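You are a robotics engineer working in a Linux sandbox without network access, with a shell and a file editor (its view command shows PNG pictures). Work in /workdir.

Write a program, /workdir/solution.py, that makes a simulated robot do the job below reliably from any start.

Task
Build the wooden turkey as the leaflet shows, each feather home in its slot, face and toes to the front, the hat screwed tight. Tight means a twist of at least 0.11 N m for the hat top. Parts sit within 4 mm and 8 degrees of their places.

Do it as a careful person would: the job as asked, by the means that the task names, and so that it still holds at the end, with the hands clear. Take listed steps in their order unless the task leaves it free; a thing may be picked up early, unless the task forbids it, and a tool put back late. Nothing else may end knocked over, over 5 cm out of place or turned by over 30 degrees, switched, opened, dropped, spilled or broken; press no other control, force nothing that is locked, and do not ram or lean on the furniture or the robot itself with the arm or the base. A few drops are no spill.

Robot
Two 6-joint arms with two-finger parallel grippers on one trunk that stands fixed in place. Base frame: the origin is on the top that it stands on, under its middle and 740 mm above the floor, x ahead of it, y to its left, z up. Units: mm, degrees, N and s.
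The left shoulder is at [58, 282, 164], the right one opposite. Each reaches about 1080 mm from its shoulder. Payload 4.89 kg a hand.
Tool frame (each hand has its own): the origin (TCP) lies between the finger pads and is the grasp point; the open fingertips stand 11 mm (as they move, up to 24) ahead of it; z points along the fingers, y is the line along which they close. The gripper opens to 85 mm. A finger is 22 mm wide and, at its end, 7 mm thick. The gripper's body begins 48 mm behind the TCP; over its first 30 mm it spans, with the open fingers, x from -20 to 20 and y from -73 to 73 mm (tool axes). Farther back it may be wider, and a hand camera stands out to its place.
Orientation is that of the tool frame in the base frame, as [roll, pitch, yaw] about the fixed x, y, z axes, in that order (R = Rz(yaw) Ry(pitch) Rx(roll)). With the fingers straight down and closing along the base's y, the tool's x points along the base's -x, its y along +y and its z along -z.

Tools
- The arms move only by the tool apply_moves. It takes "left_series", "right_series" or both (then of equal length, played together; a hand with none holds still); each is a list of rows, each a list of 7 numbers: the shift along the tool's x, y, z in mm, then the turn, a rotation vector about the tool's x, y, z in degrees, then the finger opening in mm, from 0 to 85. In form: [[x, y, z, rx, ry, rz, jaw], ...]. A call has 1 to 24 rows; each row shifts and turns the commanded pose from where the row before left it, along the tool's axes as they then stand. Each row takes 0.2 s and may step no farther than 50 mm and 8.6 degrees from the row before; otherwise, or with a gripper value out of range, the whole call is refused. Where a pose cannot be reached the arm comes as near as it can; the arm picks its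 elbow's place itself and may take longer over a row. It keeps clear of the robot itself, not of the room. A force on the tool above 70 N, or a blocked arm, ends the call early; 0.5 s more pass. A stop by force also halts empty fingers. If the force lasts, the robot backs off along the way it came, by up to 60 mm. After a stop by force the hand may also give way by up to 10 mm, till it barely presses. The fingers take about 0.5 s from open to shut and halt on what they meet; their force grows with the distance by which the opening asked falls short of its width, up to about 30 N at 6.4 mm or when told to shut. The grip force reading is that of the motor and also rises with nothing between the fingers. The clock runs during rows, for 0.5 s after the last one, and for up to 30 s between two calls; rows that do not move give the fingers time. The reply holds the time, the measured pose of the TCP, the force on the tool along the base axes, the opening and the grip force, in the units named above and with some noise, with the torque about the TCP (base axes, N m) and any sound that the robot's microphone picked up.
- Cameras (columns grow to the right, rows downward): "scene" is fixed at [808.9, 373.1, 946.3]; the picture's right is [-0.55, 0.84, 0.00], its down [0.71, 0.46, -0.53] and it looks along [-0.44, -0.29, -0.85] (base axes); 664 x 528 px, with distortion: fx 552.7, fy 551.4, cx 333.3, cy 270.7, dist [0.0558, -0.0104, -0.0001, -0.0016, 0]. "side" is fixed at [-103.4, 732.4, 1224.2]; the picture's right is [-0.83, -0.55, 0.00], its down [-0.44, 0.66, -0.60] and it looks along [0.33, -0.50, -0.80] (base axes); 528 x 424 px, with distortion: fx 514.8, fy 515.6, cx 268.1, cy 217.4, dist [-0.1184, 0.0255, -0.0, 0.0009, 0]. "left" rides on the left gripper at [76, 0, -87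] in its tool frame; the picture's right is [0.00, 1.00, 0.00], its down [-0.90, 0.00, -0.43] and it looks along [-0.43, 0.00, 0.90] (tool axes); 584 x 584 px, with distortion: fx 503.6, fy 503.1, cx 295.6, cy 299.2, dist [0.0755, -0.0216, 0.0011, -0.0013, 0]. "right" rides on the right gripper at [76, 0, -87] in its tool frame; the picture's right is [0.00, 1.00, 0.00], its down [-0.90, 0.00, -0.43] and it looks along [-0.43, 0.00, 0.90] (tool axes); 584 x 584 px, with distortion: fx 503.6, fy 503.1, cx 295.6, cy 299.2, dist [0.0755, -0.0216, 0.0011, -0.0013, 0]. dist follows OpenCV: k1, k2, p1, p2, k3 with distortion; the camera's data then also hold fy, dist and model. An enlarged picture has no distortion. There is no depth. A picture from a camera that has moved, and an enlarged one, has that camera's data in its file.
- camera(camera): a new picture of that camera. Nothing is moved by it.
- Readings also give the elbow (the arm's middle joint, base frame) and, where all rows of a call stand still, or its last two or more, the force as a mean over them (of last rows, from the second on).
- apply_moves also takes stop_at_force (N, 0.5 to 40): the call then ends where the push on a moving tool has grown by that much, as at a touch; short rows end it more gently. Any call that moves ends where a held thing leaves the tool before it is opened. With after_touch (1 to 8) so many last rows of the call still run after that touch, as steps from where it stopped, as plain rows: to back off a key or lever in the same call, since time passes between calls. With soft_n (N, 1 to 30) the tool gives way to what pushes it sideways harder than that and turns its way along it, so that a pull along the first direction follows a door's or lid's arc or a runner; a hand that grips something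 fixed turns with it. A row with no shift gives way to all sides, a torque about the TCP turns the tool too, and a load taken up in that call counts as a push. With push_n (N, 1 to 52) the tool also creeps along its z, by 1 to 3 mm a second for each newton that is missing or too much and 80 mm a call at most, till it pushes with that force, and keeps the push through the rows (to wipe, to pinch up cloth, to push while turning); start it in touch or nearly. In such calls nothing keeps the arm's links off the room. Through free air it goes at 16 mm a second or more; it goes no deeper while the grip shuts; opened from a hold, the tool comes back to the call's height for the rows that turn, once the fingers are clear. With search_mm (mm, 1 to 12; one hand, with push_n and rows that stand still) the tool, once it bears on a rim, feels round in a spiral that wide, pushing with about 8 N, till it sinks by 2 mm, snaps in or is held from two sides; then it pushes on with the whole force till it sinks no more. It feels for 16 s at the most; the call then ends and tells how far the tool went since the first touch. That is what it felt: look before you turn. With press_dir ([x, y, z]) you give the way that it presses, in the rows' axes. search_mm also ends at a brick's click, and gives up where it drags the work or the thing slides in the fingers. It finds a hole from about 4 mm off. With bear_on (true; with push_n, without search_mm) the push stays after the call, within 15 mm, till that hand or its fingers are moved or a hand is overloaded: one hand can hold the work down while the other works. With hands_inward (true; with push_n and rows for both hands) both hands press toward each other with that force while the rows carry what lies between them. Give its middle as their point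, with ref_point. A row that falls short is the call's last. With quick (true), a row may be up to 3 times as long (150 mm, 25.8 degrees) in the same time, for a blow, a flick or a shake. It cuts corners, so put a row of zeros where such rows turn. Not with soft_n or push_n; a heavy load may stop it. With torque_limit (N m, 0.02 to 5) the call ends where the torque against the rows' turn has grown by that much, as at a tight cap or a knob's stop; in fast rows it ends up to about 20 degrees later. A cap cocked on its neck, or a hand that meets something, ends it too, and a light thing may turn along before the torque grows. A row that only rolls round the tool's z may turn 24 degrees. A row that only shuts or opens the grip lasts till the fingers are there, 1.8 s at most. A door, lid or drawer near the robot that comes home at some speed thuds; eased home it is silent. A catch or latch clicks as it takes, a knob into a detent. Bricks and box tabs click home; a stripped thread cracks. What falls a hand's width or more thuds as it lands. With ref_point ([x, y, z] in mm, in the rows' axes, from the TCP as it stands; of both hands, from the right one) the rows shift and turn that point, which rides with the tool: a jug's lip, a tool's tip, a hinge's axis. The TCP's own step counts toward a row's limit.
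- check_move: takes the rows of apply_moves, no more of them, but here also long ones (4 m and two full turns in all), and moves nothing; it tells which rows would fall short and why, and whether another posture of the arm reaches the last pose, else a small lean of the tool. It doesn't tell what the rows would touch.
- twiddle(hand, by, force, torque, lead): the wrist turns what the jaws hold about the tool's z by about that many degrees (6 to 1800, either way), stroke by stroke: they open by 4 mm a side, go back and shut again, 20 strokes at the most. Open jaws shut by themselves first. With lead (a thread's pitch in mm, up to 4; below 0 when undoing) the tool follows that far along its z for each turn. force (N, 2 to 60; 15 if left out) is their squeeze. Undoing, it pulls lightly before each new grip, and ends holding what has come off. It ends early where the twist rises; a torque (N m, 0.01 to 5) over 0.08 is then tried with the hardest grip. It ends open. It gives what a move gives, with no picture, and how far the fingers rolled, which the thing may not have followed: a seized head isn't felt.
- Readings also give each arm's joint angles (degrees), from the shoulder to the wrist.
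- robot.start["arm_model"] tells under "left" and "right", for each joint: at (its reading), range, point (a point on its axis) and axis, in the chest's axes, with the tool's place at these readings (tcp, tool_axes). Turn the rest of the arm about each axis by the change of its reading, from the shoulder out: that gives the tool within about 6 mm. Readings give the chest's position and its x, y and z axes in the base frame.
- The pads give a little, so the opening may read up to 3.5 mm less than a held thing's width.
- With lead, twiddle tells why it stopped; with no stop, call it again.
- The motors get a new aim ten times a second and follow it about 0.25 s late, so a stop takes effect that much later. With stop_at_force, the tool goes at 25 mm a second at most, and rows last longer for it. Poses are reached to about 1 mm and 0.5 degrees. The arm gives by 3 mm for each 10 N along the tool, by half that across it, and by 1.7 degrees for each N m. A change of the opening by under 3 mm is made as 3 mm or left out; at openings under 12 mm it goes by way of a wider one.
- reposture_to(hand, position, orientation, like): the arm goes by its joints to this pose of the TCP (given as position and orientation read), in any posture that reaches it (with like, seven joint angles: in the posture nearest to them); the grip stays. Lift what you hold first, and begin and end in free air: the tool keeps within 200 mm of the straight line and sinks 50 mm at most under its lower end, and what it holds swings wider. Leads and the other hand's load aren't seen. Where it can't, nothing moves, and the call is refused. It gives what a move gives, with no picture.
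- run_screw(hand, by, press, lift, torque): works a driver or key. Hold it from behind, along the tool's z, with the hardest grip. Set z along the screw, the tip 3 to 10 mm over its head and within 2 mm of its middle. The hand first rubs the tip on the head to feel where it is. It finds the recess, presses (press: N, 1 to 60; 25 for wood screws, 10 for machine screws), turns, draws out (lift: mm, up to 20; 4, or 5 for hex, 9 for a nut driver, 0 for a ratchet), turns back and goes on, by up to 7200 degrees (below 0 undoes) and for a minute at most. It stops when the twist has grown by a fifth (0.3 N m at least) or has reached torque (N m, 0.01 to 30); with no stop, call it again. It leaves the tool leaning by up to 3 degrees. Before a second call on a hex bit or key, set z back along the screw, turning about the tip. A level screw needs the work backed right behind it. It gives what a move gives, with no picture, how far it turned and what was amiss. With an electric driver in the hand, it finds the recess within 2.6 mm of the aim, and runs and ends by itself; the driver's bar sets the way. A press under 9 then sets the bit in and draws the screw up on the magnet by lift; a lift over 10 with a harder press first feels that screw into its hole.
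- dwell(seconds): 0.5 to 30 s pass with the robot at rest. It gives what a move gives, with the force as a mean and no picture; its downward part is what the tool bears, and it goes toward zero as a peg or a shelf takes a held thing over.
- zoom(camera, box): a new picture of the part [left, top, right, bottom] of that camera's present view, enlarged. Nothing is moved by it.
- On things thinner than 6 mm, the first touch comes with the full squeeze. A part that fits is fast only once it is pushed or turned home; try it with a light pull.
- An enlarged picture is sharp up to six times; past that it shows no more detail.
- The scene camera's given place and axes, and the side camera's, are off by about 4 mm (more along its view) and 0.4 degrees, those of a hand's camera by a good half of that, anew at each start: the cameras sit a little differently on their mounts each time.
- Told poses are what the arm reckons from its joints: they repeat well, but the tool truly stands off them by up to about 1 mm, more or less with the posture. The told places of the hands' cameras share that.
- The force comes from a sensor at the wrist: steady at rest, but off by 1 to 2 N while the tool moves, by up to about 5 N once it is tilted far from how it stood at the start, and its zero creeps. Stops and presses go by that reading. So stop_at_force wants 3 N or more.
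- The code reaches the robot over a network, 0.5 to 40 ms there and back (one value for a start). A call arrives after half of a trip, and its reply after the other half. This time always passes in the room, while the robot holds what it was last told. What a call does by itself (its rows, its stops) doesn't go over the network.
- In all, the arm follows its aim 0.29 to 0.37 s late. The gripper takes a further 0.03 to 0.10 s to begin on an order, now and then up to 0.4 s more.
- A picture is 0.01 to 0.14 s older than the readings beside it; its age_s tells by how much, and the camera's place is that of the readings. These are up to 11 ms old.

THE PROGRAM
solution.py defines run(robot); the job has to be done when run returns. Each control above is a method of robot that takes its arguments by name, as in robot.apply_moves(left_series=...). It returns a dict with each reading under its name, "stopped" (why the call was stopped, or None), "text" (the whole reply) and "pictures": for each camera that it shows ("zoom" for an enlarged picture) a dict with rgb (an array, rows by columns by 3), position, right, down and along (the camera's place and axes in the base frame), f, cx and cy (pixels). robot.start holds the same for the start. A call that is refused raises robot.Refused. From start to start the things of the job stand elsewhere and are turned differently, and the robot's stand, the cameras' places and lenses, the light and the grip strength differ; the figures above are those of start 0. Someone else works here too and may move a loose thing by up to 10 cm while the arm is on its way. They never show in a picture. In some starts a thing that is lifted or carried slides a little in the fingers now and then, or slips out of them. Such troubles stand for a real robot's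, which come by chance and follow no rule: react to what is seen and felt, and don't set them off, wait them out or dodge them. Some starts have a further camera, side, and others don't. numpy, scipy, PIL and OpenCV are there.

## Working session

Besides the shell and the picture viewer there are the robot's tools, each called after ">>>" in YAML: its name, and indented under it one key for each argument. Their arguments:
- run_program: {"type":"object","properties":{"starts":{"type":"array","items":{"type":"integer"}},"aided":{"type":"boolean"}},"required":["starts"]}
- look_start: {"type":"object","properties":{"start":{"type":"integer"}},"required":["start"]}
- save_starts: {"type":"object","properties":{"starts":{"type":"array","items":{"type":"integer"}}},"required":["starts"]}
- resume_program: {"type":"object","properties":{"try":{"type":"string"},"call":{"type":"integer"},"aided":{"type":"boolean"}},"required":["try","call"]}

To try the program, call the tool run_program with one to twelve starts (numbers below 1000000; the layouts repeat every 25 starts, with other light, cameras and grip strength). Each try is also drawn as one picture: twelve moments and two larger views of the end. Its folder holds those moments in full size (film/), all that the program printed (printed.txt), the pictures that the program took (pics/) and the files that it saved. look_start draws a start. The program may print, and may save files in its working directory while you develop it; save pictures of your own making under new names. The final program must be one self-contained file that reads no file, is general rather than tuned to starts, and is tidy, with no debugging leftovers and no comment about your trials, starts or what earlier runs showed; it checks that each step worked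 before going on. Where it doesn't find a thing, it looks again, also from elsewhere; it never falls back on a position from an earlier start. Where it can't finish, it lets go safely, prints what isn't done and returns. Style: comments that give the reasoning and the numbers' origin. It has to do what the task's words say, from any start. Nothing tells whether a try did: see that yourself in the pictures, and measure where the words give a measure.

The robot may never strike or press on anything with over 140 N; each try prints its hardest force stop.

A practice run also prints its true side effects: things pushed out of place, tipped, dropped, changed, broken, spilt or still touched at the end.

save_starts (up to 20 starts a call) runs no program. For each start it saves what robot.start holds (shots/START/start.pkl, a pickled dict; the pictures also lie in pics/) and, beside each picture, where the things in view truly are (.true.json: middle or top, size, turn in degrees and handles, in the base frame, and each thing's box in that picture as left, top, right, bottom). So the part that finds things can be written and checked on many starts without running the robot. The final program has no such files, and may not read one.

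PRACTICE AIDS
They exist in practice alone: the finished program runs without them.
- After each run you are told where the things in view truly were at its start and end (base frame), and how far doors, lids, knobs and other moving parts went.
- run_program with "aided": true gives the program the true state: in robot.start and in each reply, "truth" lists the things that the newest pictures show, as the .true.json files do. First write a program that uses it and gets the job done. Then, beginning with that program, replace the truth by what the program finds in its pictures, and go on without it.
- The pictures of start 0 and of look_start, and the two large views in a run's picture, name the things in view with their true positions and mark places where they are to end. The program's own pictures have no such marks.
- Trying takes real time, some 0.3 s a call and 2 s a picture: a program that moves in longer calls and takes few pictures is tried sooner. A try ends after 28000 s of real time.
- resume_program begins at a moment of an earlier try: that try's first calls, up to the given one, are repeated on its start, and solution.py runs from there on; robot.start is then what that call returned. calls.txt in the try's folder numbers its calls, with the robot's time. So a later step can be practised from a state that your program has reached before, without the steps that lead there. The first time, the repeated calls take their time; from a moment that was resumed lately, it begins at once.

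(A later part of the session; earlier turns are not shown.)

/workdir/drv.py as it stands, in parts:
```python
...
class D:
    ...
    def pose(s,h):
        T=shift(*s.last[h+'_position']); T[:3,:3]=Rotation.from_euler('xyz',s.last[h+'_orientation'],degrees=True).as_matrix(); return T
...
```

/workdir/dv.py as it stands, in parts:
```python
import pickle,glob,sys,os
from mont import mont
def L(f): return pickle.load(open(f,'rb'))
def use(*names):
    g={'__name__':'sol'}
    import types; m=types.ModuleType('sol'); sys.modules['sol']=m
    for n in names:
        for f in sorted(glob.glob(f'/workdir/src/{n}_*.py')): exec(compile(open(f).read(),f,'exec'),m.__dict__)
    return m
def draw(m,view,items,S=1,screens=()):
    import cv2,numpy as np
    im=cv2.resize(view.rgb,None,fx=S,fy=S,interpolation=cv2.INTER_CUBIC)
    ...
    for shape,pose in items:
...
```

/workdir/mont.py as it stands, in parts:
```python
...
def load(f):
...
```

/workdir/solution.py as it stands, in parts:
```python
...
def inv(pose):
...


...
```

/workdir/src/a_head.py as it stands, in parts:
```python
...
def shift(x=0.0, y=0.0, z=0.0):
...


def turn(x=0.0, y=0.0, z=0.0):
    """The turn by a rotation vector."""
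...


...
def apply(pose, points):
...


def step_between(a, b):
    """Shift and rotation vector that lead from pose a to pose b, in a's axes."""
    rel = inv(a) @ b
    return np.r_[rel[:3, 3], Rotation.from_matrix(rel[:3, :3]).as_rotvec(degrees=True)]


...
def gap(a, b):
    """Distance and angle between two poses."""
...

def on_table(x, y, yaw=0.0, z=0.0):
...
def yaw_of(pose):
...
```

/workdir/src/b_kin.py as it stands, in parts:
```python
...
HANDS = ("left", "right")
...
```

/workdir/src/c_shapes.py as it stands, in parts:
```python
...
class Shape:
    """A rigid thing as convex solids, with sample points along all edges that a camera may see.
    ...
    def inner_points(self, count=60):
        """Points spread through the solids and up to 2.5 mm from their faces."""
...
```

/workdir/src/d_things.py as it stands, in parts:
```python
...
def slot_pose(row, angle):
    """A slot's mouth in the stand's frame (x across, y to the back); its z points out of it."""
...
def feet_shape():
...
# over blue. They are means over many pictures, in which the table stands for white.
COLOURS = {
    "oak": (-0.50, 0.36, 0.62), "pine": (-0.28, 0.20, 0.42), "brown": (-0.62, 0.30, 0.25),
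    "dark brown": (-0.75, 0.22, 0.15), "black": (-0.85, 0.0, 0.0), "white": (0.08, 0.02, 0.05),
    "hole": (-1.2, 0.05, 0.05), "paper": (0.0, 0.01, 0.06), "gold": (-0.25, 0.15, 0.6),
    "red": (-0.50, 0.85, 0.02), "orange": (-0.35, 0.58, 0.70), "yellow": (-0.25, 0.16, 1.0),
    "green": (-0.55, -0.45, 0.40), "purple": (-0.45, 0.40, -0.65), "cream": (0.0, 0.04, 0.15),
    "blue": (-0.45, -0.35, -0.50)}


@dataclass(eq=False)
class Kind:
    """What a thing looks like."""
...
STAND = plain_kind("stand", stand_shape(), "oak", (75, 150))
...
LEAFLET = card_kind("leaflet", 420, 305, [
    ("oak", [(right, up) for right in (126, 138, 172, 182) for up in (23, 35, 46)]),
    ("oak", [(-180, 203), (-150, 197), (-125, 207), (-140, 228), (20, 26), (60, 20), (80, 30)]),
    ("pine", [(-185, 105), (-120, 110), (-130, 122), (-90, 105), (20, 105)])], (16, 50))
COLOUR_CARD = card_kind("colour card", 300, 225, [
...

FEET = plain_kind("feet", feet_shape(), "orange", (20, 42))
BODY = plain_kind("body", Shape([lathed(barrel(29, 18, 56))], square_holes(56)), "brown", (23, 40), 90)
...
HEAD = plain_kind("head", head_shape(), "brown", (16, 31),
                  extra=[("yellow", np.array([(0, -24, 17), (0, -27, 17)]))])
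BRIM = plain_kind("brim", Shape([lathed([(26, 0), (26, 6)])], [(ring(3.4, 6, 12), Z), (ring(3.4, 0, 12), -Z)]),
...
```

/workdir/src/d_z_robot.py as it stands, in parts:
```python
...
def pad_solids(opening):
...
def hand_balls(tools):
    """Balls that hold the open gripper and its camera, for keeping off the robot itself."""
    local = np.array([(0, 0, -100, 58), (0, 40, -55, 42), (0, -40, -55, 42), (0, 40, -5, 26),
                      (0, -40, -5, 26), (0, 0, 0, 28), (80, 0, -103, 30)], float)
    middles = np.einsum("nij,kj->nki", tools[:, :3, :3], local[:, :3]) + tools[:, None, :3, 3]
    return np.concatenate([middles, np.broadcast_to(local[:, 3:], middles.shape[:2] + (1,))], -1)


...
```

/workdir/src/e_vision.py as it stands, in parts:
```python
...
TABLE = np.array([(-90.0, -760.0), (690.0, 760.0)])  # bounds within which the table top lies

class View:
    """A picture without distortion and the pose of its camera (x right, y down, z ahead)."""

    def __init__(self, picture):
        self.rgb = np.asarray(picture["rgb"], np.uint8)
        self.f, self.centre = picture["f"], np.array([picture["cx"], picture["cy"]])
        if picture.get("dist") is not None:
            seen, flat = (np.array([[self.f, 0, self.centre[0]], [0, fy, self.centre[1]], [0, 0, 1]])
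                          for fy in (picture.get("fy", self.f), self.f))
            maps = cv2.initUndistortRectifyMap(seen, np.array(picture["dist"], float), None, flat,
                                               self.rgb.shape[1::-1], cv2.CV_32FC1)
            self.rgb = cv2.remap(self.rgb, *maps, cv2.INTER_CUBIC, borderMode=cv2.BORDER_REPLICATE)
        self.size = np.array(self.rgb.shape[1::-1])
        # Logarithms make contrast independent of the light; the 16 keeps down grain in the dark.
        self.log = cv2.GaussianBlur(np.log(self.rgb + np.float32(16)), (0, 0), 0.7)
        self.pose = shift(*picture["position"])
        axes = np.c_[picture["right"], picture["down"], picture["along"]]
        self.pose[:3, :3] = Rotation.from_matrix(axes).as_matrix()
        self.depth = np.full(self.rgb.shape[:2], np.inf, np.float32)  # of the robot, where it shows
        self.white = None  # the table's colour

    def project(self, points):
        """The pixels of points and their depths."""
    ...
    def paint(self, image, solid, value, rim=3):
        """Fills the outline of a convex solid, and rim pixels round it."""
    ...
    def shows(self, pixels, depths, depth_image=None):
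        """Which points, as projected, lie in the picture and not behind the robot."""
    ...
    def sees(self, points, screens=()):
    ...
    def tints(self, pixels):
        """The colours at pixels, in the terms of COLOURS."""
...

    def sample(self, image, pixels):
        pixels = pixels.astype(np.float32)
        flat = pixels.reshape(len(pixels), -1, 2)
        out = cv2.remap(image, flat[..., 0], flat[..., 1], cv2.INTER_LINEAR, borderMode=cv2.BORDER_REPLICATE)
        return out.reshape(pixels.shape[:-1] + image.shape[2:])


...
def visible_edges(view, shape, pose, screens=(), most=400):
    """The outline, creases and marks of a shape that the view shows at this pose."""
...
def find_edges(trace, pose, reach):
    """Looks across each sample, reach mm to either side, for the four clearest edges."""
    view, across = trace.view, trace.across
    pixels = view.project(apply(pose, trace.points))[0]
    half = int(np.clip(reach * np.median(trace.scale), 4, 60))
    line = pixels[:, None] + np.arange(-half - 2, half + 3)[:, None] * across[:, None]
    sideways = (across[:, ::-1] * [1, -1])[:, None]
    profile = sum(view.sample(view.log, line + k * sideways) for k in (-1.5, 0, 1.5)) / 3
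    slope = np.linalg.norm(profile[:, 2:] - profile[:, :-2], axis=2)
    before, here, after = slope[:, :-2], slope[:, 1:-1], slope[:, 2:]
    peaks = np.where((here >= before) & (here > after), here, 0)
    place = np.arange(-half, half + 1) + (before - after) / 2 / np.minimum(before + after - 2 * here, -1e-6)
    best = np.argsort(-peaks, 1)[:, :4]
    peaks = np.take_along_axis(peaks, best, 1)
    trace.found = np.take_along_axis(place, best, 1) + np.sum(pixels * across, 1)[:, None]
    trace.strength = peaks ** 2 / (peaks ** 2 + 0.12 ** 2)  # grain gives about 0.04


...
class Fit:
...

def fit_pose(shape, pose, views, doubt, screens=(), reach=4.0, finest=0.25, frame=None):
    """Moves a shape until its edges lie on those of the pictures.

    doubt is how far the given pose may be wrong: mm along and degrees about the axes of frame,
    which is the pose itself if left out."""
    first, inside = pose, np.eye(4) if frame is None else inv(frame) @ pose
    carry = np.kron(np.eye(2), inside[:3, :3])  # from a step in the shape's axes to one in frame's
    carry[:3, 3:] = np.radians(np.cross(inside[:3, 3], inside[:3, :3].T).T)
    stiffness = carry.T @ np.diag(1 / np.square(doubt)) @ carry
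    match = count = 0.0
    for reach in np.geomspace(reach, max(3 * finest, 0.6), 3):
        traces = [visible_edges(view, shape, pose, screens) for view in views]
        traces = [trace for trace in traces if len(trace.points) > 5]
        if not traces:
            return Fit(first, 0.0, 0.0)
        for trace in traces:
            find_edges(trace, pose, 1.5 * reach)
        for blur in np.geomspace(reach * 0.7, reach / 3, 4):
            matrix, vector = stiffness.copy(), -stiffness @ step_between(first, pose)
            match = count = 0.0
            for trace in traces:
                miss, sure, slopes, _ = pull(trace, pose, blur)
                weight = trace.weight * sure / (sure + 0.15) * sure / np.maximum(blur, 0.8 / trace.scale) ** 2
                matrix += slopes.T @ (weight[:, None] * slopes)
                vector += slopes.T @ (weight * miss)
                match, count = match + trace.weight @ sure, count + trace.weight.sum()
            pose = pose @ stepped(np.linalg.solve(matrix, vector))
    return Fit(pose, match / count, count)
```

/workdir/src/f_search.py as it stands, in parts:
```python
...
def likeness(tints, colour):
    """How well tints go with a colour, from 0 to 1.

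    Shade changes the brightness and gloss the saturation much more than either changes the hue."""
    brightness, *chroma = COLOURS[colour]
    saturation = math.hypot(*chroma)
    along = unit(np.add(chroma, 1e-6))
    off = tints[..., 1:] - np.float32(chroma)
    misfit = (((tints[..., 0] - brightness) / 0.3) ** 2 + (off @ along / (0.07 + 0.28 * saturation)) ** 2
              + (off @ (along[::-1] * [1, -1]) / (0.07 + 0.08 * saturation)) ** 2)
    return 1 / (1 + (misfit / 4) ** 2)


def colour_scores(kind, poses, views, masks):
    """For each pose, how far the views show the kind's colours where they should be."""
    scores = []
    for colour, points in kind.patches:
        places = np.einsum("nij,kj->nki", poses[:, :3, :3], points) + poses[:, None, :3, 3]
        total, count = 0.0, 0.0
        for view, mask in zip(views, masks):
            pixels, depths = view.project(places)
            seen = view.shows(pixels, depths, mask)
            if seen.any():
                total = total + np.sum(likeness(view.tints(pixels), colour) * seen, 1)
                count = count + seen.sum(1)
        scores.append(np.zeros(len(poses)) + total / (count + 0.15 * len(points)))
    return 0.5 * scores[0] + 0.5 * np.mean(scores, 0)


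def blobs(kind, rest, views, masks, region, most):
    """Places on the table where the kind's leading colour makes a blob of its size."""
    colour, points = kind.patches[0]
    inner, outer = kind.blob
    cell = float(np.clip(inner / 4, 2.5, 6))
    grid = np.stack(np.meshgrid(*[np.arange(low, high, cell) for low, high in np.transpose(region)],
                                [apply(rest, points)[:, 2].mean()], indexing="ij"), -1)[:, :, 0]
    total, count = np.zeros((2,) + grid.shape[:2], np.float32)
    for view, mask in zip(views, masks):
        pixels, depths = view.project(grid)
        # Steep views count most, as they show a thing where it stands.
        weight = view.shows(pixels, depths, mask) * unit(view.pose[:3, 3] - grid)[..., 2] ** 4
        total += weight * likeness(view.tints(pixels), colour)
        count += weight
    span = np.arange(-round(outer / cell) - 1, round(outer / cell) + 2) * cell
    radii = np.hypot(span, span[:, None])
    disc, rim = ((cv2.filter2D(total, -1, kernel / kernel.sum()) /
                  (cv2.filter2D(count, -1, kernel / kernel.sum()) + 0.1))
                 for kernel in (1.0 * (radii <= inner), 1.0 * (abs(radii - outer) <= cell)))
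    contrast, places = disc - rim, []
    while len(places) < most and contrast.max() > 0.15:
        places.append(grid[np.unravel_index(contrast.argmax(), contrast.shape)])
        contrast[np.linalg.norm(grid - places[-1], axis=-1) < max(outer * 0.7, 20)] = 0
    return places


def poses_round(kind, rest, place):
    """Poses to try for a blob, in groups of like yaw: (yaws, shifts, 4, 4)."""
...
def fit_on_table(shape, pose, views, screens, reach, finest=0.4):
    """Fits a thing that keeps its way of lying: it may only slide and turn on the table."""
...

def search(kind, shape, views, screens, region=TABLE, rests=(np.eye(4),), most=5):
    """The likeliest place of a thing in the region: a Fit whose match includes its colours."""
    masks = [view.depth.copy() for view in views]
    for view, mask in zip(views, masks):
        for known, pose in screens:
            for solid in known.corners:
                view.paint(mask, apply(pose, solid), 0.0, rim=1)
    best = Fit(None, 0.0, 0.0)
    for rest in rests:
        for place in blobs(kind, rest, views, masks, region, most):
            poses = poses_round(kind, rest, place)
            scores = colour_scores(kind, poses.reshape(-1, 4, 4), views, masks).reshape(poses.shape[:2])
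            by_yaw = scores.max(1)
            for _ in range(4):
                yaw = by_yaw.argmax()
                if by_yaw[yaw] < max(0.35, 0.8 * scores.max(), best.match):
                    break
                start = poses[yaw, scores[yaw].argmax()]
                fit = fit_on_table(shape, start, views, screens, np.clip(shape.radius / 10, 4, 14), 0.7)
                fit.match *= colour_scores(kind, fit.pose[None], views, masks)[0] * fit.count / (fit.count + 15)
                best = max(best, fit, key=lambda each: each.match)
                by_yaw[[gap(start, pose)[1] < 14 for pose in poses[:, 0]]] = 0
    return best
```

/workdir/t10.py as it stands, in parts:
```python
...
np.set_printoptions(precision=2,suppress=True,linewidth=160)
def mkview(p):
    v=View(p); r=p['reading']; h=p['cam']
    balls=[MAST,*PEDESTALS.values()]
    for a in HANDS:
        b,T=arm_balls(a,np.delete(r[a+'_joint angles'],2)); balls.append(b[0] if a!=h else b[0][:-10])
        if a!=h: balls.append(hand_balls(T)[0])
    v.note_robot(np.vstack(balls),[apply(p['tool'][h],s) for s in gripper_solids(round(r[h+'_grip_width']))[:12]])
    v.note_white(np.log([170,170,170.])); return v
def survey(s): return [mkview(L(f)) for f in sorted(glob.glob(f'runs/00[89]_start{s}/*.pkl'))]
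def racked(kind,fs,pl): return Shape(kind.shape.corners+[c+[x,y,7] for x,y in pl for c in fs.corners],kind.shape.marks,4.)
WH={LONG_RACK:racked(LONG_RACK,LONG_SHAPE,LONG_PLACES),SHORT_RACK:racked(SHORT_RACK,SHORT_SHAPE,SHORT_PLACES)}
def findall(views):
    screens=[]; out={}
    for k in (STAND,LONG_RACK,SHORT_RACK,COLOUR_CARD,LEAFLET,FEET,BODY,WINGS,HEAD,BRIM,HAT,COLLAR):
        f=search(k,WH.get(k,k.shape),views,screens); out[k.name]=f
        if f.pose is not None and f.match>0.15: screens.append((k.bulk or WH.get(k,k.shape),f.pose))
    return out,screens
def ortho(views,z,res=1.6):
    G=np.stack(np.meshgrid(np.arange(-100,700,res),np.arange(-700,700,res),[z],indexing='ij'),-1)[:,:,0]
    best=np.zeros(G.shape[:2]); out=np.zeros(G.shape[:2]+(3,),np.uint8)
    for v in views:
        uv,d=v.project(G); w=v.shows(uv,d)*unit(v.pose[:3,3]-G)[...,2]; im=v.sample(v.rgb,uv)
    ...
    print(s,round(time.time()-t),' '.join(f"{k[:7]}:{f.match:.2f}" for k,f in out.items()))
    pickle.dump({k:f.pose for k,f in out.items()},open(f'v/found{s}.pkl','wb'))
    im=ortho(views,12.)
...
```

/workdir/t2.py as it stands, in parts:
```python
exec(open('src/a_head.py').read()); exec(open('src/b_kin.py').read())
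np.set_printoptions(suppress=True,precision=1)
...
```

View /workdir/v/a.png

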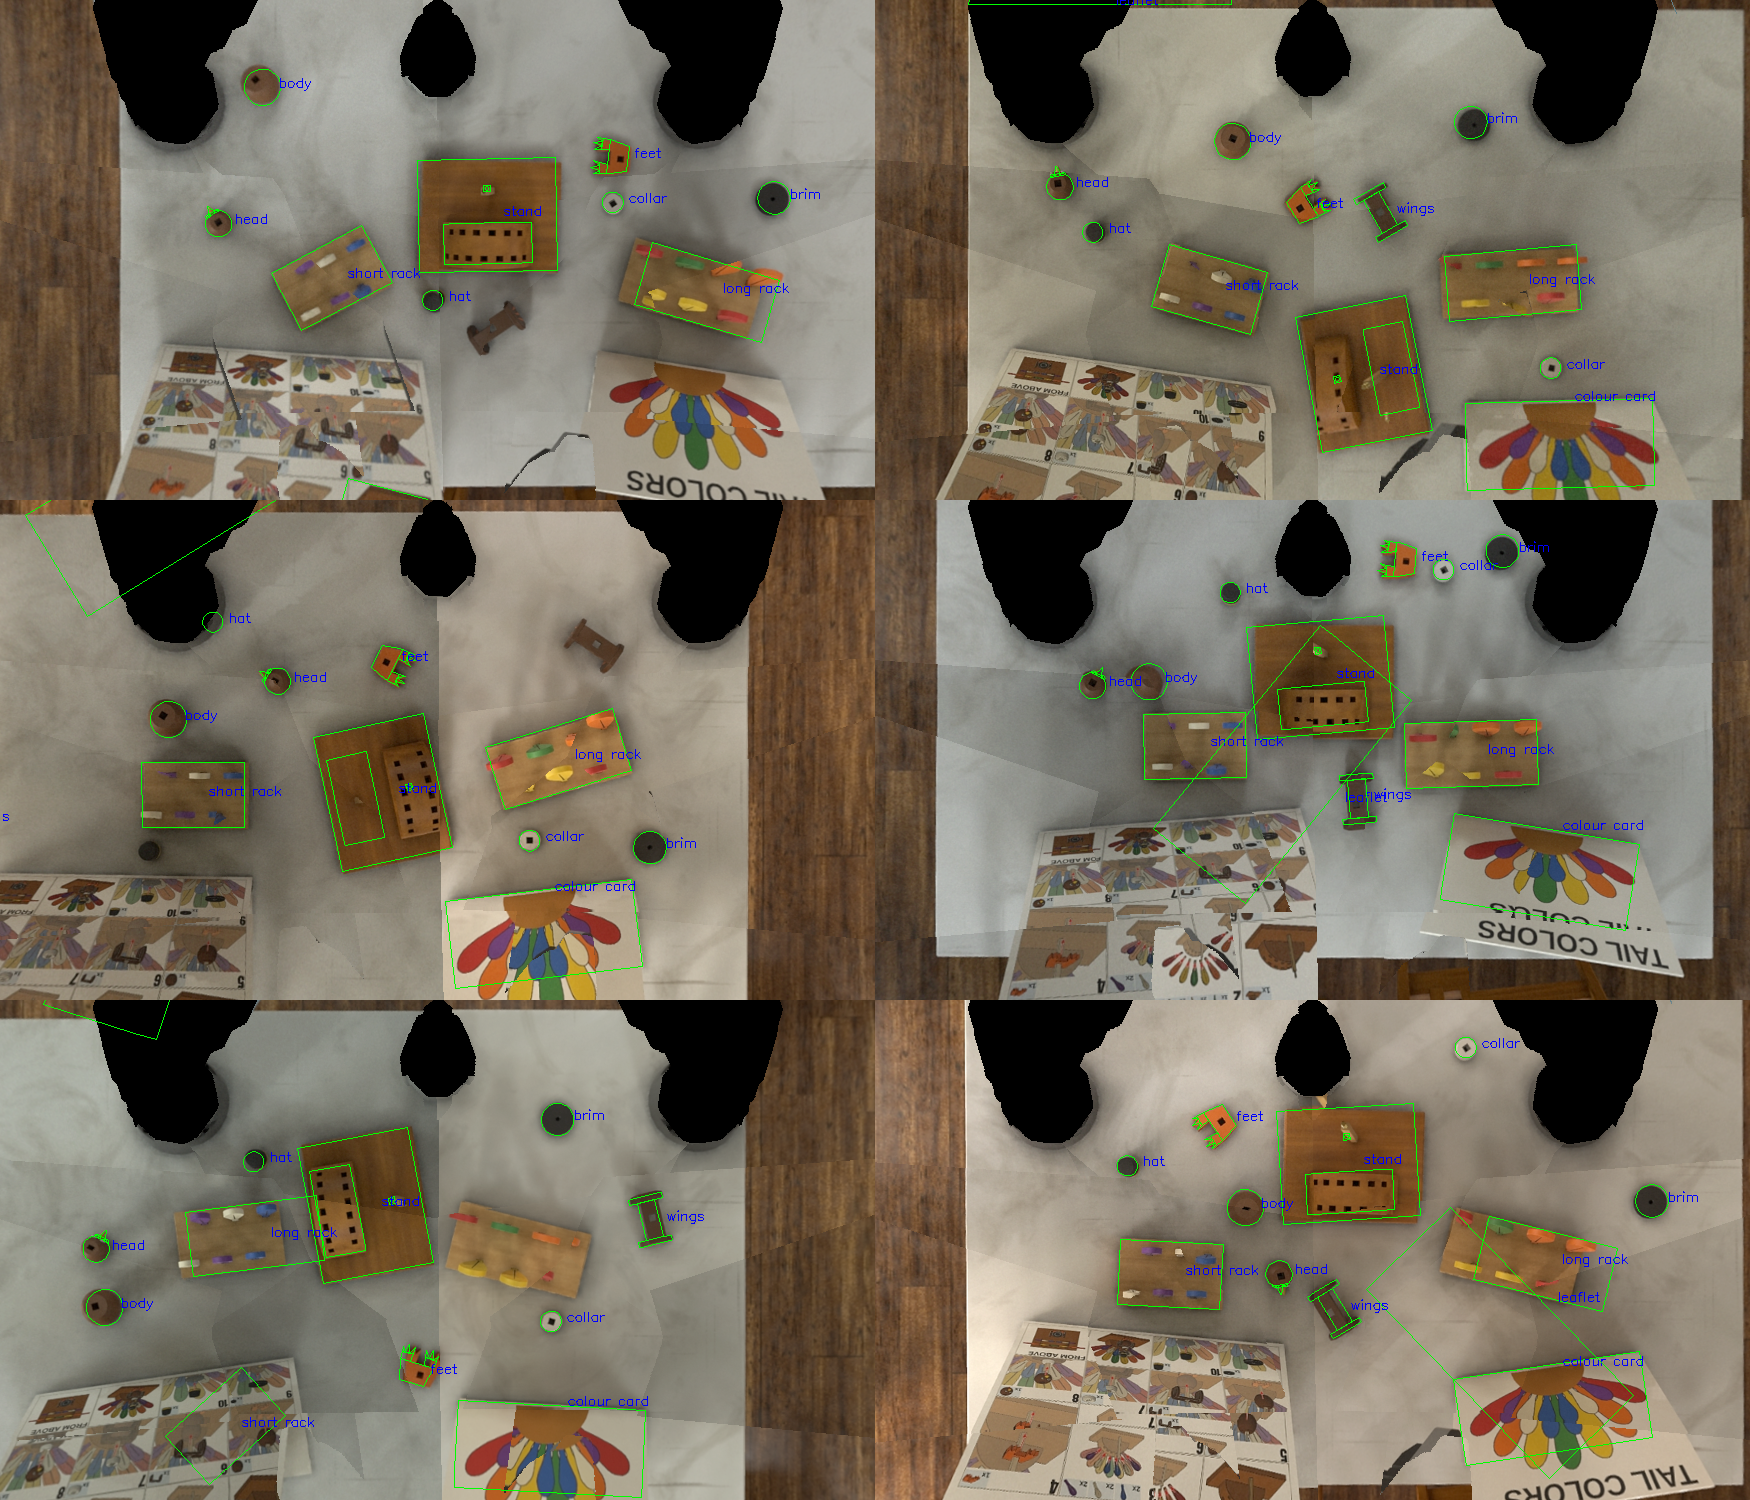

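```bash
cd /workdir && cat >> t10.py <<'E'
E
python3 - <<'E'
s=open('/workdir/t10.py').read()
s=s.replace('''def survey(s): return [mkview(L(f)) for f in sorted(glob.glob(f'runs/00[89]_start{s}/*.pkl'))]''','''def survey(s):
    ps=[L(f) for f in sorted(glob.glob(f'runs/00[89]_start{s}/*.pkl'))]; C={}
    for h in HANDS:
        vs=[]
        for p in ps:
            if p['cam']==h: v=View(p); v.pose=inv(p['tool'][h])@v.pose; vs.append(v)
        f=fit_pose(Shape(pad_solids(85),pitch=1.),np.eye(4),vs,[2,2,2,.1,.1,.1],reach=3,finest=.15); C[h]=inv(vs[0].pose)@inv(f.pose)@vs[0].pose
    return [mkview(p,C[p['cam']]) for p in ps]
def truth(s):
    T={}
    for f in glob.glob(f'shots/{s}/pics/*.true.json'):
        for t in json.load(open(f))['things']: T[(t['name'],tuple(t['centre']))]=t
    return list(T.values())''').replace("def mkview(p):\n    v=View(p);","def mkview(p,C):\n    v=View(p); v.pose=v.pose@C;")
open('/workdir/t10.py','w').write(s)
E
cat > t11.py <<'E'
from t10 import *
from collections import defaultdict
D=defaultdict(list)
def add(name,views,pts,screens):
    for v in views:
        ok=v.sees(pts,screens)
        if ok.sum()>=min(3,len(pts)): D[name].append(np.median(v.tints(v.project(pts[ok])[0][None])[0],0))
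for s in range(13):
    views=survey(s); tr=truth(s); fs=[]
    for t in tr:
        c=t['centre']
        if 'feather' in t['name']: fs.append((t['name'].split()[0],LONG_SHAPE if t['size'][2]>100 else SHORT_SHAPE,on_table(c[0],c[1],t['yaw'],7)))
    for t in tr:
        c=t['centre']
        if 'stand' in t['name']:
            P=on_table(c[0],c[1],t['yaw']); add('oak',views,apply(P,STAND.patches[0][1]),[f[1:] for f in fs])
            add('slot',views,apply(P,[slot_pose(27,a)[:3,3] for a in(-27,-9,9,27)]),[])
        if 'body' in t['name']: add('body',views,apply(on_table(*c[:2]),BODY.patches[0][1]),[])
        if 'feet' in t['name']: add('feet',views,apply(on_table(*c[:2],t['yaw'])@shift(y=13.5),FEET.patches[0][1]),[])
    for n,sh,P in fs:
        add(n,views,apply(P,sh.inner_points()*[1,0,1])[sh.inner_points()[:,2]>sh.high[2]*.5],[f[1:] for f in fs if f[2] is not P])
        add('pine',views,apply(P,[(x,y,18) for x in(-12,12) for y in(-12,12)]),[f[1:] for f in fs])
    if s<6:
        F=L(f'v/found{s}.pkl')
        for k in(WINGS,HEAD,BRIM,HAT,COLLAR,COLOUR_CARD):
            if (s,k.name) in[(0,'wings'),(2,'wings'),(2,'hat'),(0,'colour card')]: continue
            for c,p in k.patches: add(k.name+'/'+c,views,apply(F[k.name],p),[])
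    if s==3:
        for i,(c,p) in enumerate(LEAFLET.patches): add(f'leaf{i}/'+c,views,apply(on_table(412,-229,4.6),p),[])
for k,v in D.items():
    v=np.array(v); print(f'{k:20}',len(v),np.median(v,0),np.percentile(v,10,0),np.percentile(v,90,0))
E
python3 t11.py
```

```text
oak                  78 [-0.68  0.4   0.53] [-0.81  0.38  0.48] [-0.57  0.41  0.58]
slot                 43 [-1.71  0.4   0.17] [-1.92  0.29  0.01] [-0.72  0.48  0.48]
feet                 57 [-0.54  0.65  0.65] [-0.65  0.63  0.56] [-0.39  0.67  0.72]
body                 48 [-0.77  0.29  0.21] [-0.91  0.26  0.18] [-0.65  0.31  0.23]
red                  99 [-0.6   0.87  0.08] [-0.84  0.74  0.05] [-0.39  0.95  0.17]
pine                 494 [-0.5   0.23  0.37] [-0.66  0.2   0.32] [-0.36  0.27  0.4 ]
orange               105 [-0.41  0.62  0.57] [-0.55  0.57  0.48] [-0.28  0.66  0.73]
yellow               90 [-0.27  0.19  1.01] [-0.51  0.17  0.87] [-0.1   0.26  1.1 ]
green                50 [-0.58 -0.4   0.47] [-0.77 -0.46  0.42] [-0.47 -0.27  0.54]
purple               109 [-0.53  0.35 -0.54] [-0.74  0.3  -0.6 ] [-0.39  0.38 -0.43]
cream                103 [0.08 0.05 0.12] [-0.08  0.04  0.09] [0.23 0.07 0.13]
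blue                 99 [-0.55 -0.26 -0.47] [-0.72 -0.33 -0.51] [-0.41 -0.15 -0.38]
head/brown           27 [-0.81  0.28  0.19] [-0.93  0.27  0.17] [-0.73  0.29  0.2 ]
head/yellow          24 [-0.49  0.16  0.6 ] [-0.72  0.13  0.4 ] [-0.27  0.2   0.74]
brim/black           19 [-1.13  0.01 -0.02] [-1.2  -0.   -0.03] [-1.05  0.02 -0.  ]
hat/black            18 [-1.04  0.   -0.03] [-1.15 -0.01 -0.04] [-0.92  0.01 -0.02]
collar/hole          19 [-1.03  0.03  0.05] [-1.64  0.01  0.02] [-0.55  0.06  0.07]
collar/white         20 [0.04 0.03 0.03] [-0.05  0.01  0.01] [0.27 0.05 0.05]
wings/dark brown     20 [-0.92  0.21  0.12] [-1.06  0.11  0.07] [-0.77  0.23  0.15]
colour card/oak      19 [-0.68  0.4   0.59] [-0.93  0.38  0.55] [-0.58  0.41  0.61]
colour card/red      10 [-0.76  1.03  0.06] [-0.88  1.    0.05] [-0.71  1.03  0.07]
colour card/green    8 [-0.78 -0.51  0.54] [-0.84 -0.53  0.53] [-0.68 -0.5   0.55]
colour card/yellow   8 [-0.41  0.21  1.15] [-0.55  0.18  1.04] [-0.34  0.22  1.2 ]
colour card/blue     10 [-0.66 -0.37 -0.51] [-0.74 -0.38 -0.54] [-0.54 -0.34 -0.48]
colour card/paper    18 [0.14 0.02 0.03] [0.09 0.01 0.02] [0.19 0.04 0.04]
leaf0/oak            4 [-1.1   0.35  0.3 ] [-1.13  0.33  0.28] [-1.05  0.36  0.33]
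leaf1/oak            4 [-0.95  0.38  0.32] [-1.09  0.37  0.3 ] [-0.82  0.39  0.35]
leaf2/pine           3 [-0.25  0.19  0.22] [-0.28  0.18  0.21] [-0.22  0.2   0.23]
leaf3/paper          5 [0.12 0.02 0.02] [0.09 0.02 0.02] [0.2  0.03 0.03]
```

```bash
cd /workdir && python3 - <<'E'
s=open('src/d_things.py').read()
a=s.index('COLOURS = {'); b=s.index('@dataclass(eq=False)')
s=s[:a]+'''COLOURS = {
    "oak": (-0.68, 0.40, 0.54), "pine": (-0.50, 0.23, 0.37), "brown": (-0.79, 0.29, 0.20),
    "dark brown": (-0.92, 0.20, 0.12), "black": (-1.08, 0.01, -0.02), "white": (0.08, 0.03, 0.03),
    "hole": (-1.2, 0.03, 0.05), "beak": (-0.45, 0.16, 0.62), "feet": (-0.54, 0.65, 0.65),
    "paper": (0.12, 0.02, 0.03), "printed oak": (-1.0, 0.37, 0.31), "printed pine": (-0.25, 0.19, 0.22),
    "red": (-0.65, 0.90, 0.08), "orange": (-0.41, 0.62, 0.58), "yellow": (-0.30, 0.20, 1.03),
    "green": (-0.62, -0.42, 0.48), "purple": (-0.55, 0.35, -0.53), "cream": (0.08, 0.05, 0.12),
    "blue": (-0.57, -0.28, -0.47)}


'''+s[b:]
s=s.replace('feet_shape(), "orange"','feet_shape(), "feet"').replace('[("yellow", np.array([(0, -24','[("beak", np.array([(0, -24')
s=s.replace('("oak", [(right, up)','("printed oak", [(right, up)').replace('("oak", [(-180','("printed oak", [(-180').replace('("pine", [(-185','("printed pine", [(-185')
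open('src/d_things.py','w').write(s)
s=open('src/f_search.py').read()
s=s.replace("(0.07 + 0.28 * saturation)","(0.05 + 0.2 * saturation)").replace("(0.07 + 0.08 * saturation)","(0.05 + 0.06 * saturation)")
open('src/f_search.py','w').write(s)
E
python3 t10.py 0 1 2 3 4 5
```

```text
0 15 stand:0.19 long ra:0.17 short r:0.50 colour :0.52 leaflet:0.54 feet:0.61 body:0.51 wings:0.53 head:0.47 brim:0.77 hat:0.56 collar:0.50
1 16 stand:0.19 long ra:0.17 short r:0.40 colour :0.46 leaflet:0.51 feet:0.37 body:0.53 wings:0.34 head:0.40 brim:0.55 hat:0.42 collar:0.41
2 16 stand:0.22 long ra:0.19 short r:0.36 colour :0.48 leaflet:0.37 feet:0.39 body:0.43 wings:0.58 head:0.42 brim:0.80 hat:0.45 collar:0.35
3 16 stand:0.20 long ra:0.49 short r:0.36 colour :0.50 leaflet:0.45 feet:0.51 body:0.36 wings:0.17 head:0.32 brim:0.67 hat:0.28 collar:0.40
4 16 stand:0.17 long ra:0.37 short r:0.38 colour :0.44 leaflet:0.38 feet:0.31 body:0.55 wings:0.54 head:0.52 brim:0.70 hat:0.51 collar:0.51
5 15 stand:0.16 long ra:0.43 short r:0.40 colour :0.58 leaflet:0.46 feet:0.57 body:0.40 wings:0.39 head:0.29 brim:0.59 hat:0.49 collar:0.48
```

View /workdir/v/a.png

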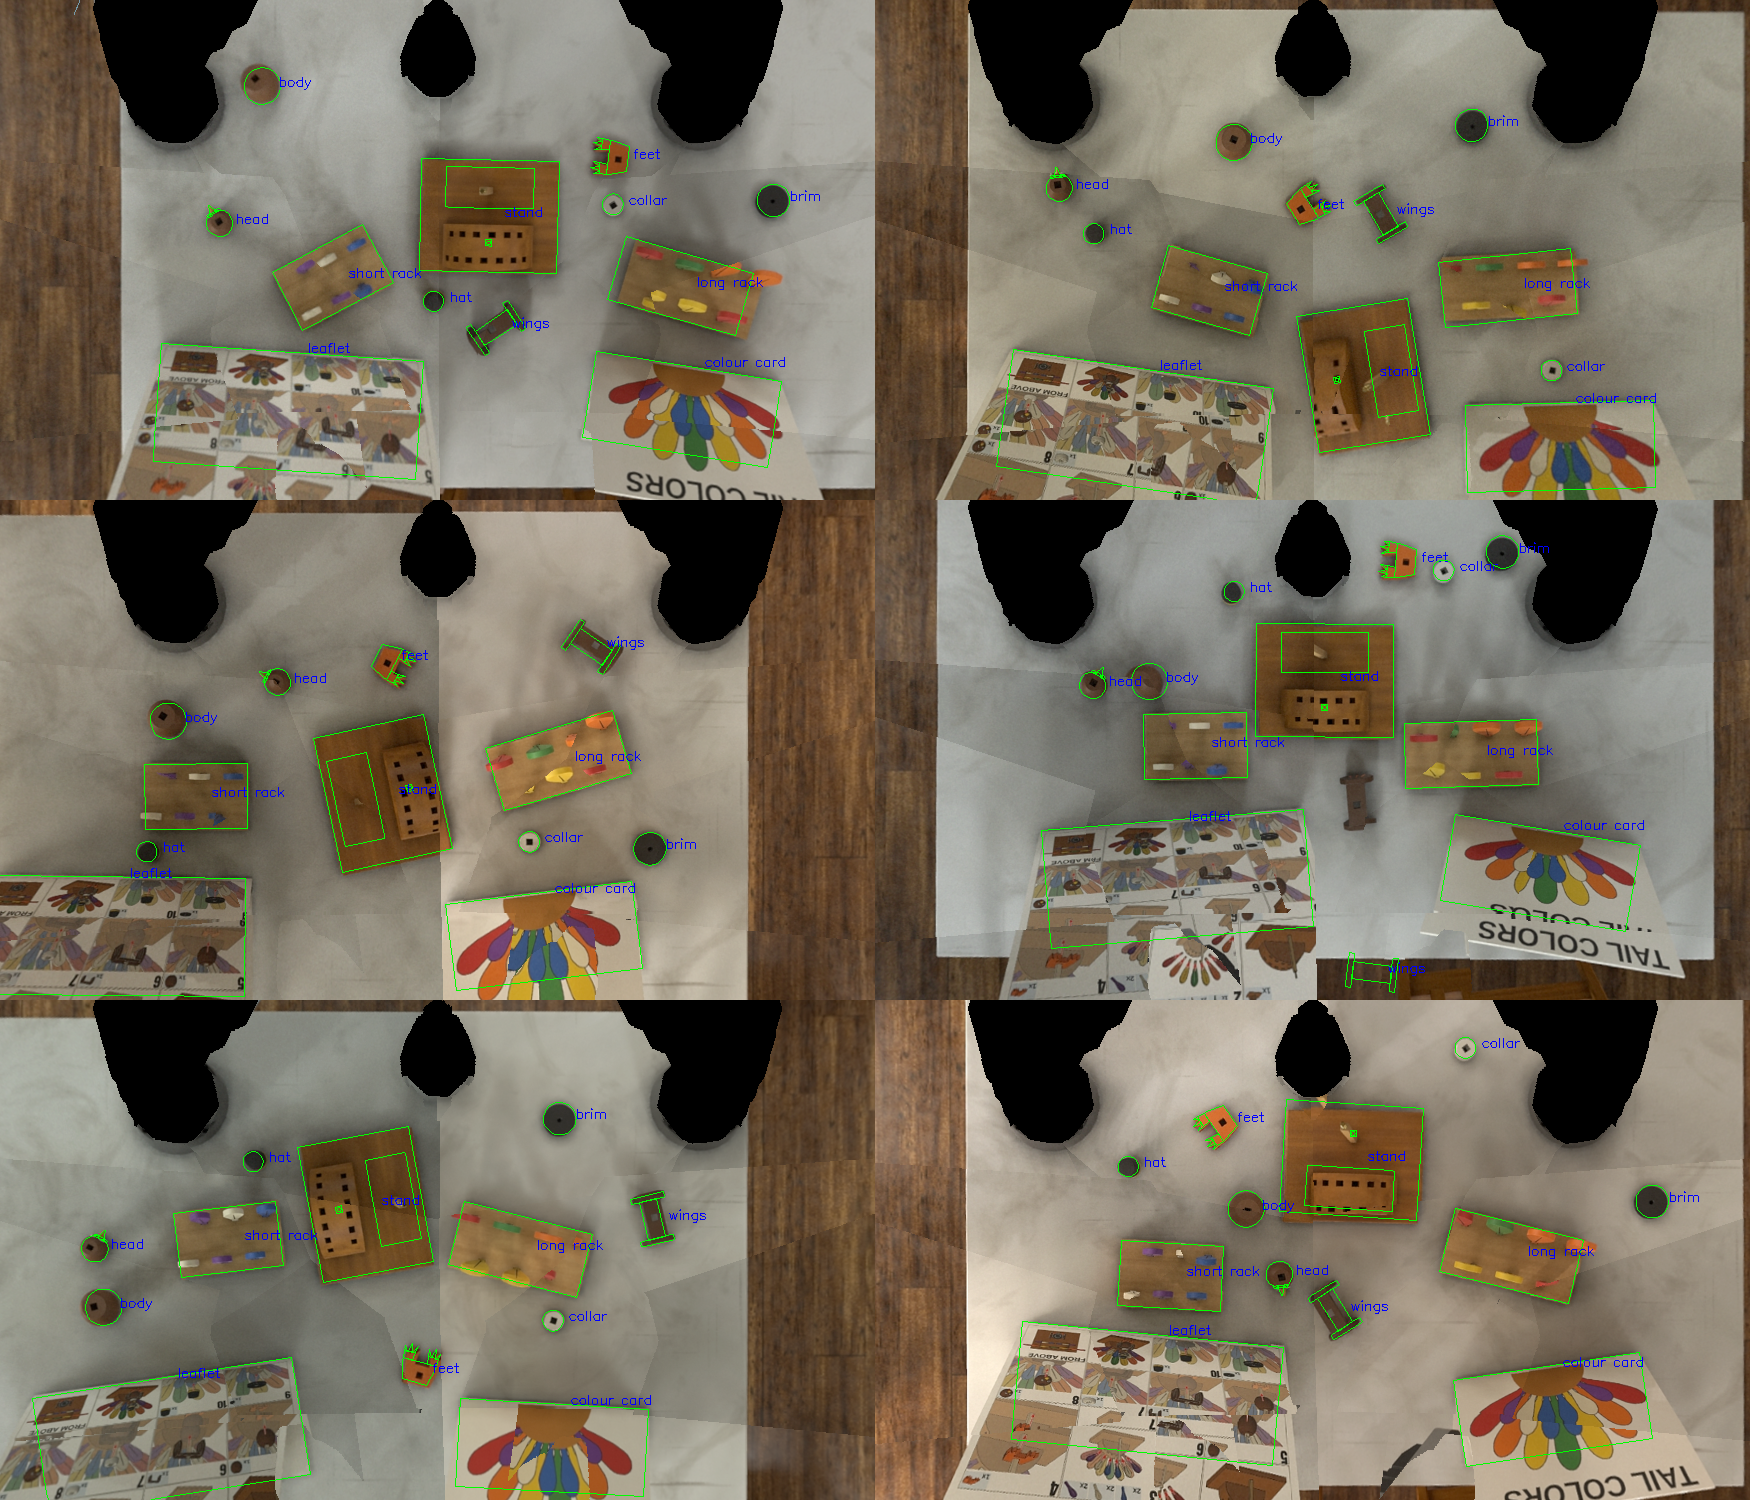

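```bash
cd /workdir && python3 - <<'E'
s=open('src/f_search.py').read()
a=s.index('def search(')
s=s[:a]+'''def slide_onto_edges(shape, pose, views, screens, span):
    """The pose, slid by up to span mm and turned a little, at which most edges run the right way."""
    middle, steps = shift(*apply(pose, shape.middle)[:2]), np.linspace(-span, span, 13)
    turns = np.linspace(-1, 1, 5) * min(math.degrees(span / 2 / shape.radius), 12)
    poses = np.array([middle @ turn(z=yaw) @ inv(middle) @ pose for yaw in turns])
    poses = (poses[:, None] + np.array([shift(x, y) - np.eye(4) for x in steps for y in steps])).reshape(-1, 4, 4)
    scores = np.zeros(len(poses))
    for view in views:
        trace = visible_edges(view, shape, pose, screens, most=120)
        if len(trace.points) > 5:
            pixels, depths = view.project(placed(poses, trace.points))
            flow = view.sample(view.edge_flow(round(1 + span / 9 * np.median(trace.scale))), pixels)
            x, y = trace.across.T
            scores += (flow[..., 0] * (x * x - y * y) + flow[..., 1] * 2 * x * y) * view.shows(pixels, depths) @ trace.weight
    return poses[scores.argmax()]


def masks_of(views, screens):
    """Depth images in which the robot and the things already known hide what lies behind them."""
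    masks = [view.depth.copy() for view in views]
    for view, mask in zip(views, masks):
        for shape, pose in screens:
            for solid in shape.corners:
                view.paint(mask, apply(pose, solid), 0.0, rim=1)
    return masks


def search(kind, shape, views, screens, region, rests=(np.eye(4),), most=4):
    """The likeliest place of a thing in the region: a Fit whose match includes its colours."""
    masks = masks_of(views, screens)
    span = float(np.clip(shape.radius / 4, 8, 30))

    def tried(start):
        start = slide_onto_edges(shape, start, views, screens, span)
        fit = fit_on_table(shape, start, views, screens, span / 5 + 1, 0.7)
        fit.match *= colour_scores(kind, fit.pose[None], views, masks)[0] * fit.count / (fit.count + 15)
        return fit

    fits = [Fit(None, 0.0, 0.0)]
    for rest in rests:
        for place in blobs(kind, rest, views, masks, region, most):
            poses = poses_round(kind, rest, place)
            scores = colour_scores(kind, poses.reshape(-1, 4, 4), views, masks).reshape(poses.shape[:2])
            by_yaw = scores.max(1)
            for _ in range(4):
                yaw = by_yaw.argmax()
                if by_yaw[yaw] < max(0.3, 0.8 * scores.max(), best_of(fits).match):
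                    break
                start = poses[yaw, scores[yaw].argmax()]
                fits.append(tried(start))
                by_yaw[[gap(start, pose)[1] < 20 for pose in poses[:, 0]]] = 0
    # An outline often fits nearly as well when it is turned by quarters, so these are tried too.
    best = best_of(fits)
    if best.pose is not None:
        middle = shift(*apply(best.pose, shape.middle if shape.radius > 45 else np.zeros(3))[:2])
        fits += [tried(middle @ turn(z=yaw) @ inv(middle) @ best.pose) for yaw in range(0, kind.period, 90)]
    return best_of(fits)


def table_bounds(views):
    """The range of x and y in which the table's plane looks grey in the views."""
    grid = table_grid(TABLE, 10, 0)
    grey = count = 0
    for view in views:
        pixels, depths = view.project(grid)
        seen, tints = view.shows(pixels, depths), view.tints(pixels)
        grey = grey + seen * (np.linalg.norm(tints[..., 1:], axis=-1) < 0.09) * (tints[..., 0] > -0.5)
        count = count + seen
    plain = cv2.erode(np.uint8(grey > 0.6 * count), np.ones((5, 5), np.uint8))
    spots = grid[plain > 0][:, :2]
    return np.array([spots.min(0) - 20, spots.max(0) + 20]) if len(spots) > 2000 else TABLE
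'''
s=s.replace('''    grid = np.stack(np.meshgrid(*[np.arange(low, high, cell) for low, high in np.transpose(region)],
                                [apply(rest, points)[:, 2].mean()], indexing="ij"), -1)[:, :, 0]
''','''    grid = table_grid(region, cell, apply(rest, points)[:, 2].mean())
''').replace('''def blobs(''','''def table_grid(region, cell, height):
    ranges = [np.arange(low, high, cell) for low, high in np.transpose(region)]
    return np.stack(np.meshgrid(*ranges, [height], indexing="ij"), -1)[:, :, 0]


def blobs(''').replace('''places = np.einsum("nij,kj->nki", poses[:, :3, :3], points) + poses[:, None, :3, 3]''','places = placed(poses, points)')
open('src/f_search.py','w').write(s)
s=open('src/a_head.py').read()
s=s.replace('''def step_between''','''def placed(poses, points):
    """The points under each of n poses: (n, points, 3)."""
    return np.asarray(points, float) @ poses[:, :3, :3].transpose(0, 2, 1) + poses[:, None, :3, 3]


def step_between''')
open('src/a_head.py','w').write(s)
s=open('src/d_z_robot.py').read()
s=s.replace('''np.einsum("nij,kj->nki", tools[:, :3, :3], local[:, :3]) + tools[:, None, :3, 3]''','placed(tools, local[:, :3])')
open('src/d_z_robot.py','w').write(s)
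s=open('src/e_vision.py').read()
s=s.replace('''    def sample(self''','''    def edge_flow(self, blur):
        """The edges as vectors at twice the angle of their normals, so that clutter cancels in the blur."""
        if blur not in self.flows:
            x, y = (cv2.Sobel(self.log, -1, *order, scale=0.25) for order in ((1, 0), (0, 1)))
            flow = np.dstack([np.sum(x * x - y * y, 2), np.sum(2 * x * y, 2)])
            flow /= np.linalg.norm(flow, axis=2, keepdims=True) + CLEAR_EDGE ** 2
            self.flows[blur] = cv2.GaussianBlur(flow, (0, 0), blur) * blur
        return self.flows[blur]

    def sample(self''').replace("        self.white = None  # the table's colour\n","        self.white = None  # the table's colour\n        self.flows = {}\n")
s=s.replace("(peaks ** 2 + 0.12 ** 2)  # grain gives about 0.04","(peaks ** 2 + CLEAR_EDGE ** 2)").replace("\n\n\nclass View:","\nCLEAR_EDGE = 0.12  # an edge's contrast over two pixels; grain gives about 0.04\n\n\nclass View:")
s=s.replace('''def fit_pose(''','''def best_of(fits):
    return max(fits, key=lambda fit: fit.match)


def fit_pose(''')
open('src/e_vision.py','w').write(s)
s=open('t10.py').read()
s=s.replace("screens=[]; out={}","screens=[]; out={}; reg=table_bounds(views); print(reg.ravel(),end=' ')").replace("views,screens); out[k.name]","views,screens,reg); out[k.name]")
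s=s.replace("    pickle.dump({k:f.pose","""    er=[]
    for t in truth(s):
        for n,k in(('stand',STAND),('feet',FEET),('body',BODY)):
            if n in t['name'] and out[n].pose is not None: er.append((n,np.round(apply(out[n].pose,k.shape.middle)[:2]-t['centre'][:2]).tolist(),round((yaw_of(out[n].pose)-t['yaw']+k.period/2)%k.period-k.period/2)))
    print('    ',er)
    pickle.dump({k:f.pose""")
open('t10.py','w').write(s)
s=open('src/d_things.py').read()
s=s.replace('"dark brown": (-0.92, 0.20, 0.12)','"dark brown": (-0.90, 0.18, 0.11)')
open('src/d_things.py','w').write(s)
E
(python3 t10.py 0 1 2 3 4 5 6 > v/o1.txt &  sleep 30; python3 t10.py 7 8 9 10 11 12 >v/o2.txt; wait); cat v/o1.txt v/o2.txt
```

```text
[-110. -510.  700.  770.] 0 17 stand:0.48 long ra:0.48 short r:0.50 colour :0.54 leaflet:0.59 feet:0.61 body:0.52 wings:0.53 head:0.47 brim:0.78 hat:0.58 collar:0.50
     [('stand', [1.0, 0.0], 0), ('feet', [-0.0, 0.0], 0), ('body', [2.0, -0.0], -11)]
[-110. -550.  700.  690.] 1 21 stand:0.32 long ra:0.28 short r:0.40 colour :0.47 leaflet:0.56 feet:0.38 body:0.54 wings:0.33 head:0.40 brim:0.56 hat:0.48 collar:0.41
     [('stand', [-4.0, -2.0], 0), ('feet', [1.0, 2.0], 0), ('body', [0.0, 3.0], 1)]
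[ -80. -780.  700.  490.] 2 21 stand:0.30 long ra:0.49 short r:0.37 colour :0.53 leaflet:0.53 feet:0.42 body:0.43 wings:0.57 head:0.42 brim:0.81 hat:0.46 collar:0.36
     [('stand', [1.0, 1.0], 1), ('feet', [1.0, 1.0], -1), ('body', [4.0, -0.0], -3)]
[-110. -600.  700.  640.] 3 21 stand:0.42 long ra:0.50 short r:0.37 colour :0.53 leaflet:0.45 feet:0.51 body:0.39 wings:0.41 head:0.32 brim:0.67 hat:0.33 collar:0.41
     [('stand', [1.0, -1.0], 0), ('feet', [1.0, -1.0], 0), ('body', [-4.0, 2.0], -1)]
[ -80. -750.  700.  490.] 4 20 stand:0.29 long ra:0.38 short r:0.39 colour :0.48 leaflet:0.65 feet:0.35 body:0.55 wings:0.54 head:0.52 brim:0.70 hat:0.51 collar:0.50
     [('stand', [3.0, 1.0], 2), ('feet', [6.0, 3.0], -1), ('body', [6.0, 2.0], -3)]
[-110. -560.  700.  690.] 5 19 stand:0.34 long ra:0.43 short r:0.40 colour :0.64 leaflet:0.45 feet:0.57 body:0.40 wings:0.41 head:0.28 brim:0.59 hat:0.51 collar:0.47
     [('stand', [-1.0, 2.0], 0), ('feet', [1.0, 0.0], 0), ('body', [2.0, 2.0], 5)]
[ -80. -650.  700.  590.] 6 18 stand:0.56 long ra:0.49 short r:0.63 colour :0.48 leaflet:0.20 feet:0.67 body:0.67 wings:0.58 head:0.61 brim:0.77 hat:0.66 collar:0.39
     [('stand', [0.0, 1.0], 0), ('feet', [-0.0, 1.0], 0), ('body', [-0.0, -0.0], -1)]
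[-110. -500.  700.  770.] 7 20 stand:0.41 long ra:0.26 short r:0.42 colour :0.48 leaflet:0.15 feet:0.51 body:0.60 wings:0.52 head:0.52 brim:0.54 hat:0.19 collar:0.40
     [('stand', [-1.0, -0.0], 0), ('feet', [0.0, 0.0], -1), ('body', [1.0, -0.0], 2)]
[ -80. -650.  700.  590.] 8 20 stand:0.52 long ra:0.47 short r:0.57 colour :0.62 leaflet:0.29 feet:0.59 body:0.57 wings:0.57 head:0.48 brim:0.83 hat:0.63 collar:0.50
     [('stand', [1.0, -0.0], 1), ('feet', [1.0, 0.0], 0), ('body', [2.0, 0.0], 8)]
[ -80. -550.  700.  700.] 9 19 stand:0.48 long ra:0.35 short r:0.56 colour :0.53 leaflet:0.40 feet:0.61 body:0.61 wings:0.45 head:0.52 brim:0.67 hat:0.62 collar:0.44
     [('stand', [1.0, 1.0], 0), ('feet', [1.0, 1.0], -1), ('body', [-1.0, -0.0], 5)]
[-110. -650.  700.  600.] 10 20 stand:0.38 long ra:0.33 short r:0.57 colour :0.54 leaflet:0.62 feet:0.56 body:0.36 wings:0.40 head:0.52 brim:0.45 hat:0.62 collar:0.28
     [('stand', [-1.0, 1.0], 0), ('feet', [-0.0, 1.0], 1), ('body', [-7.0, -2.0], -6)]
[-110. -500.  700.  770.] 11 20 stand:0.30 long ra:0.38 short r:0.38 colour :0.47 leaflet:0.47 feet:0.36 body:0.47 wings:0.32 head:0.43 brim:0.64 hat:0.41 collar:0.50
     [('stand', [-3.0, 3.0], 1), ('feet', [0.0, 1.0], 0), ('body', [-4.0, 5.0], 2)]
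[-110. -780.  700.  490.] 12 19 stand:0.40 long ra:0.27 short r:0.54 colour :0.36 leaflet:0.61 feet:0.59 body:0.54 wings:0.48 head:0.51 brim:0.44 hat:0.60 collar:0.39
     [('stand', [2.0, -0.0], 0), ('feet', [2.0, -1.0], 0), ('body', [3.0, -1.0], -5)]
```

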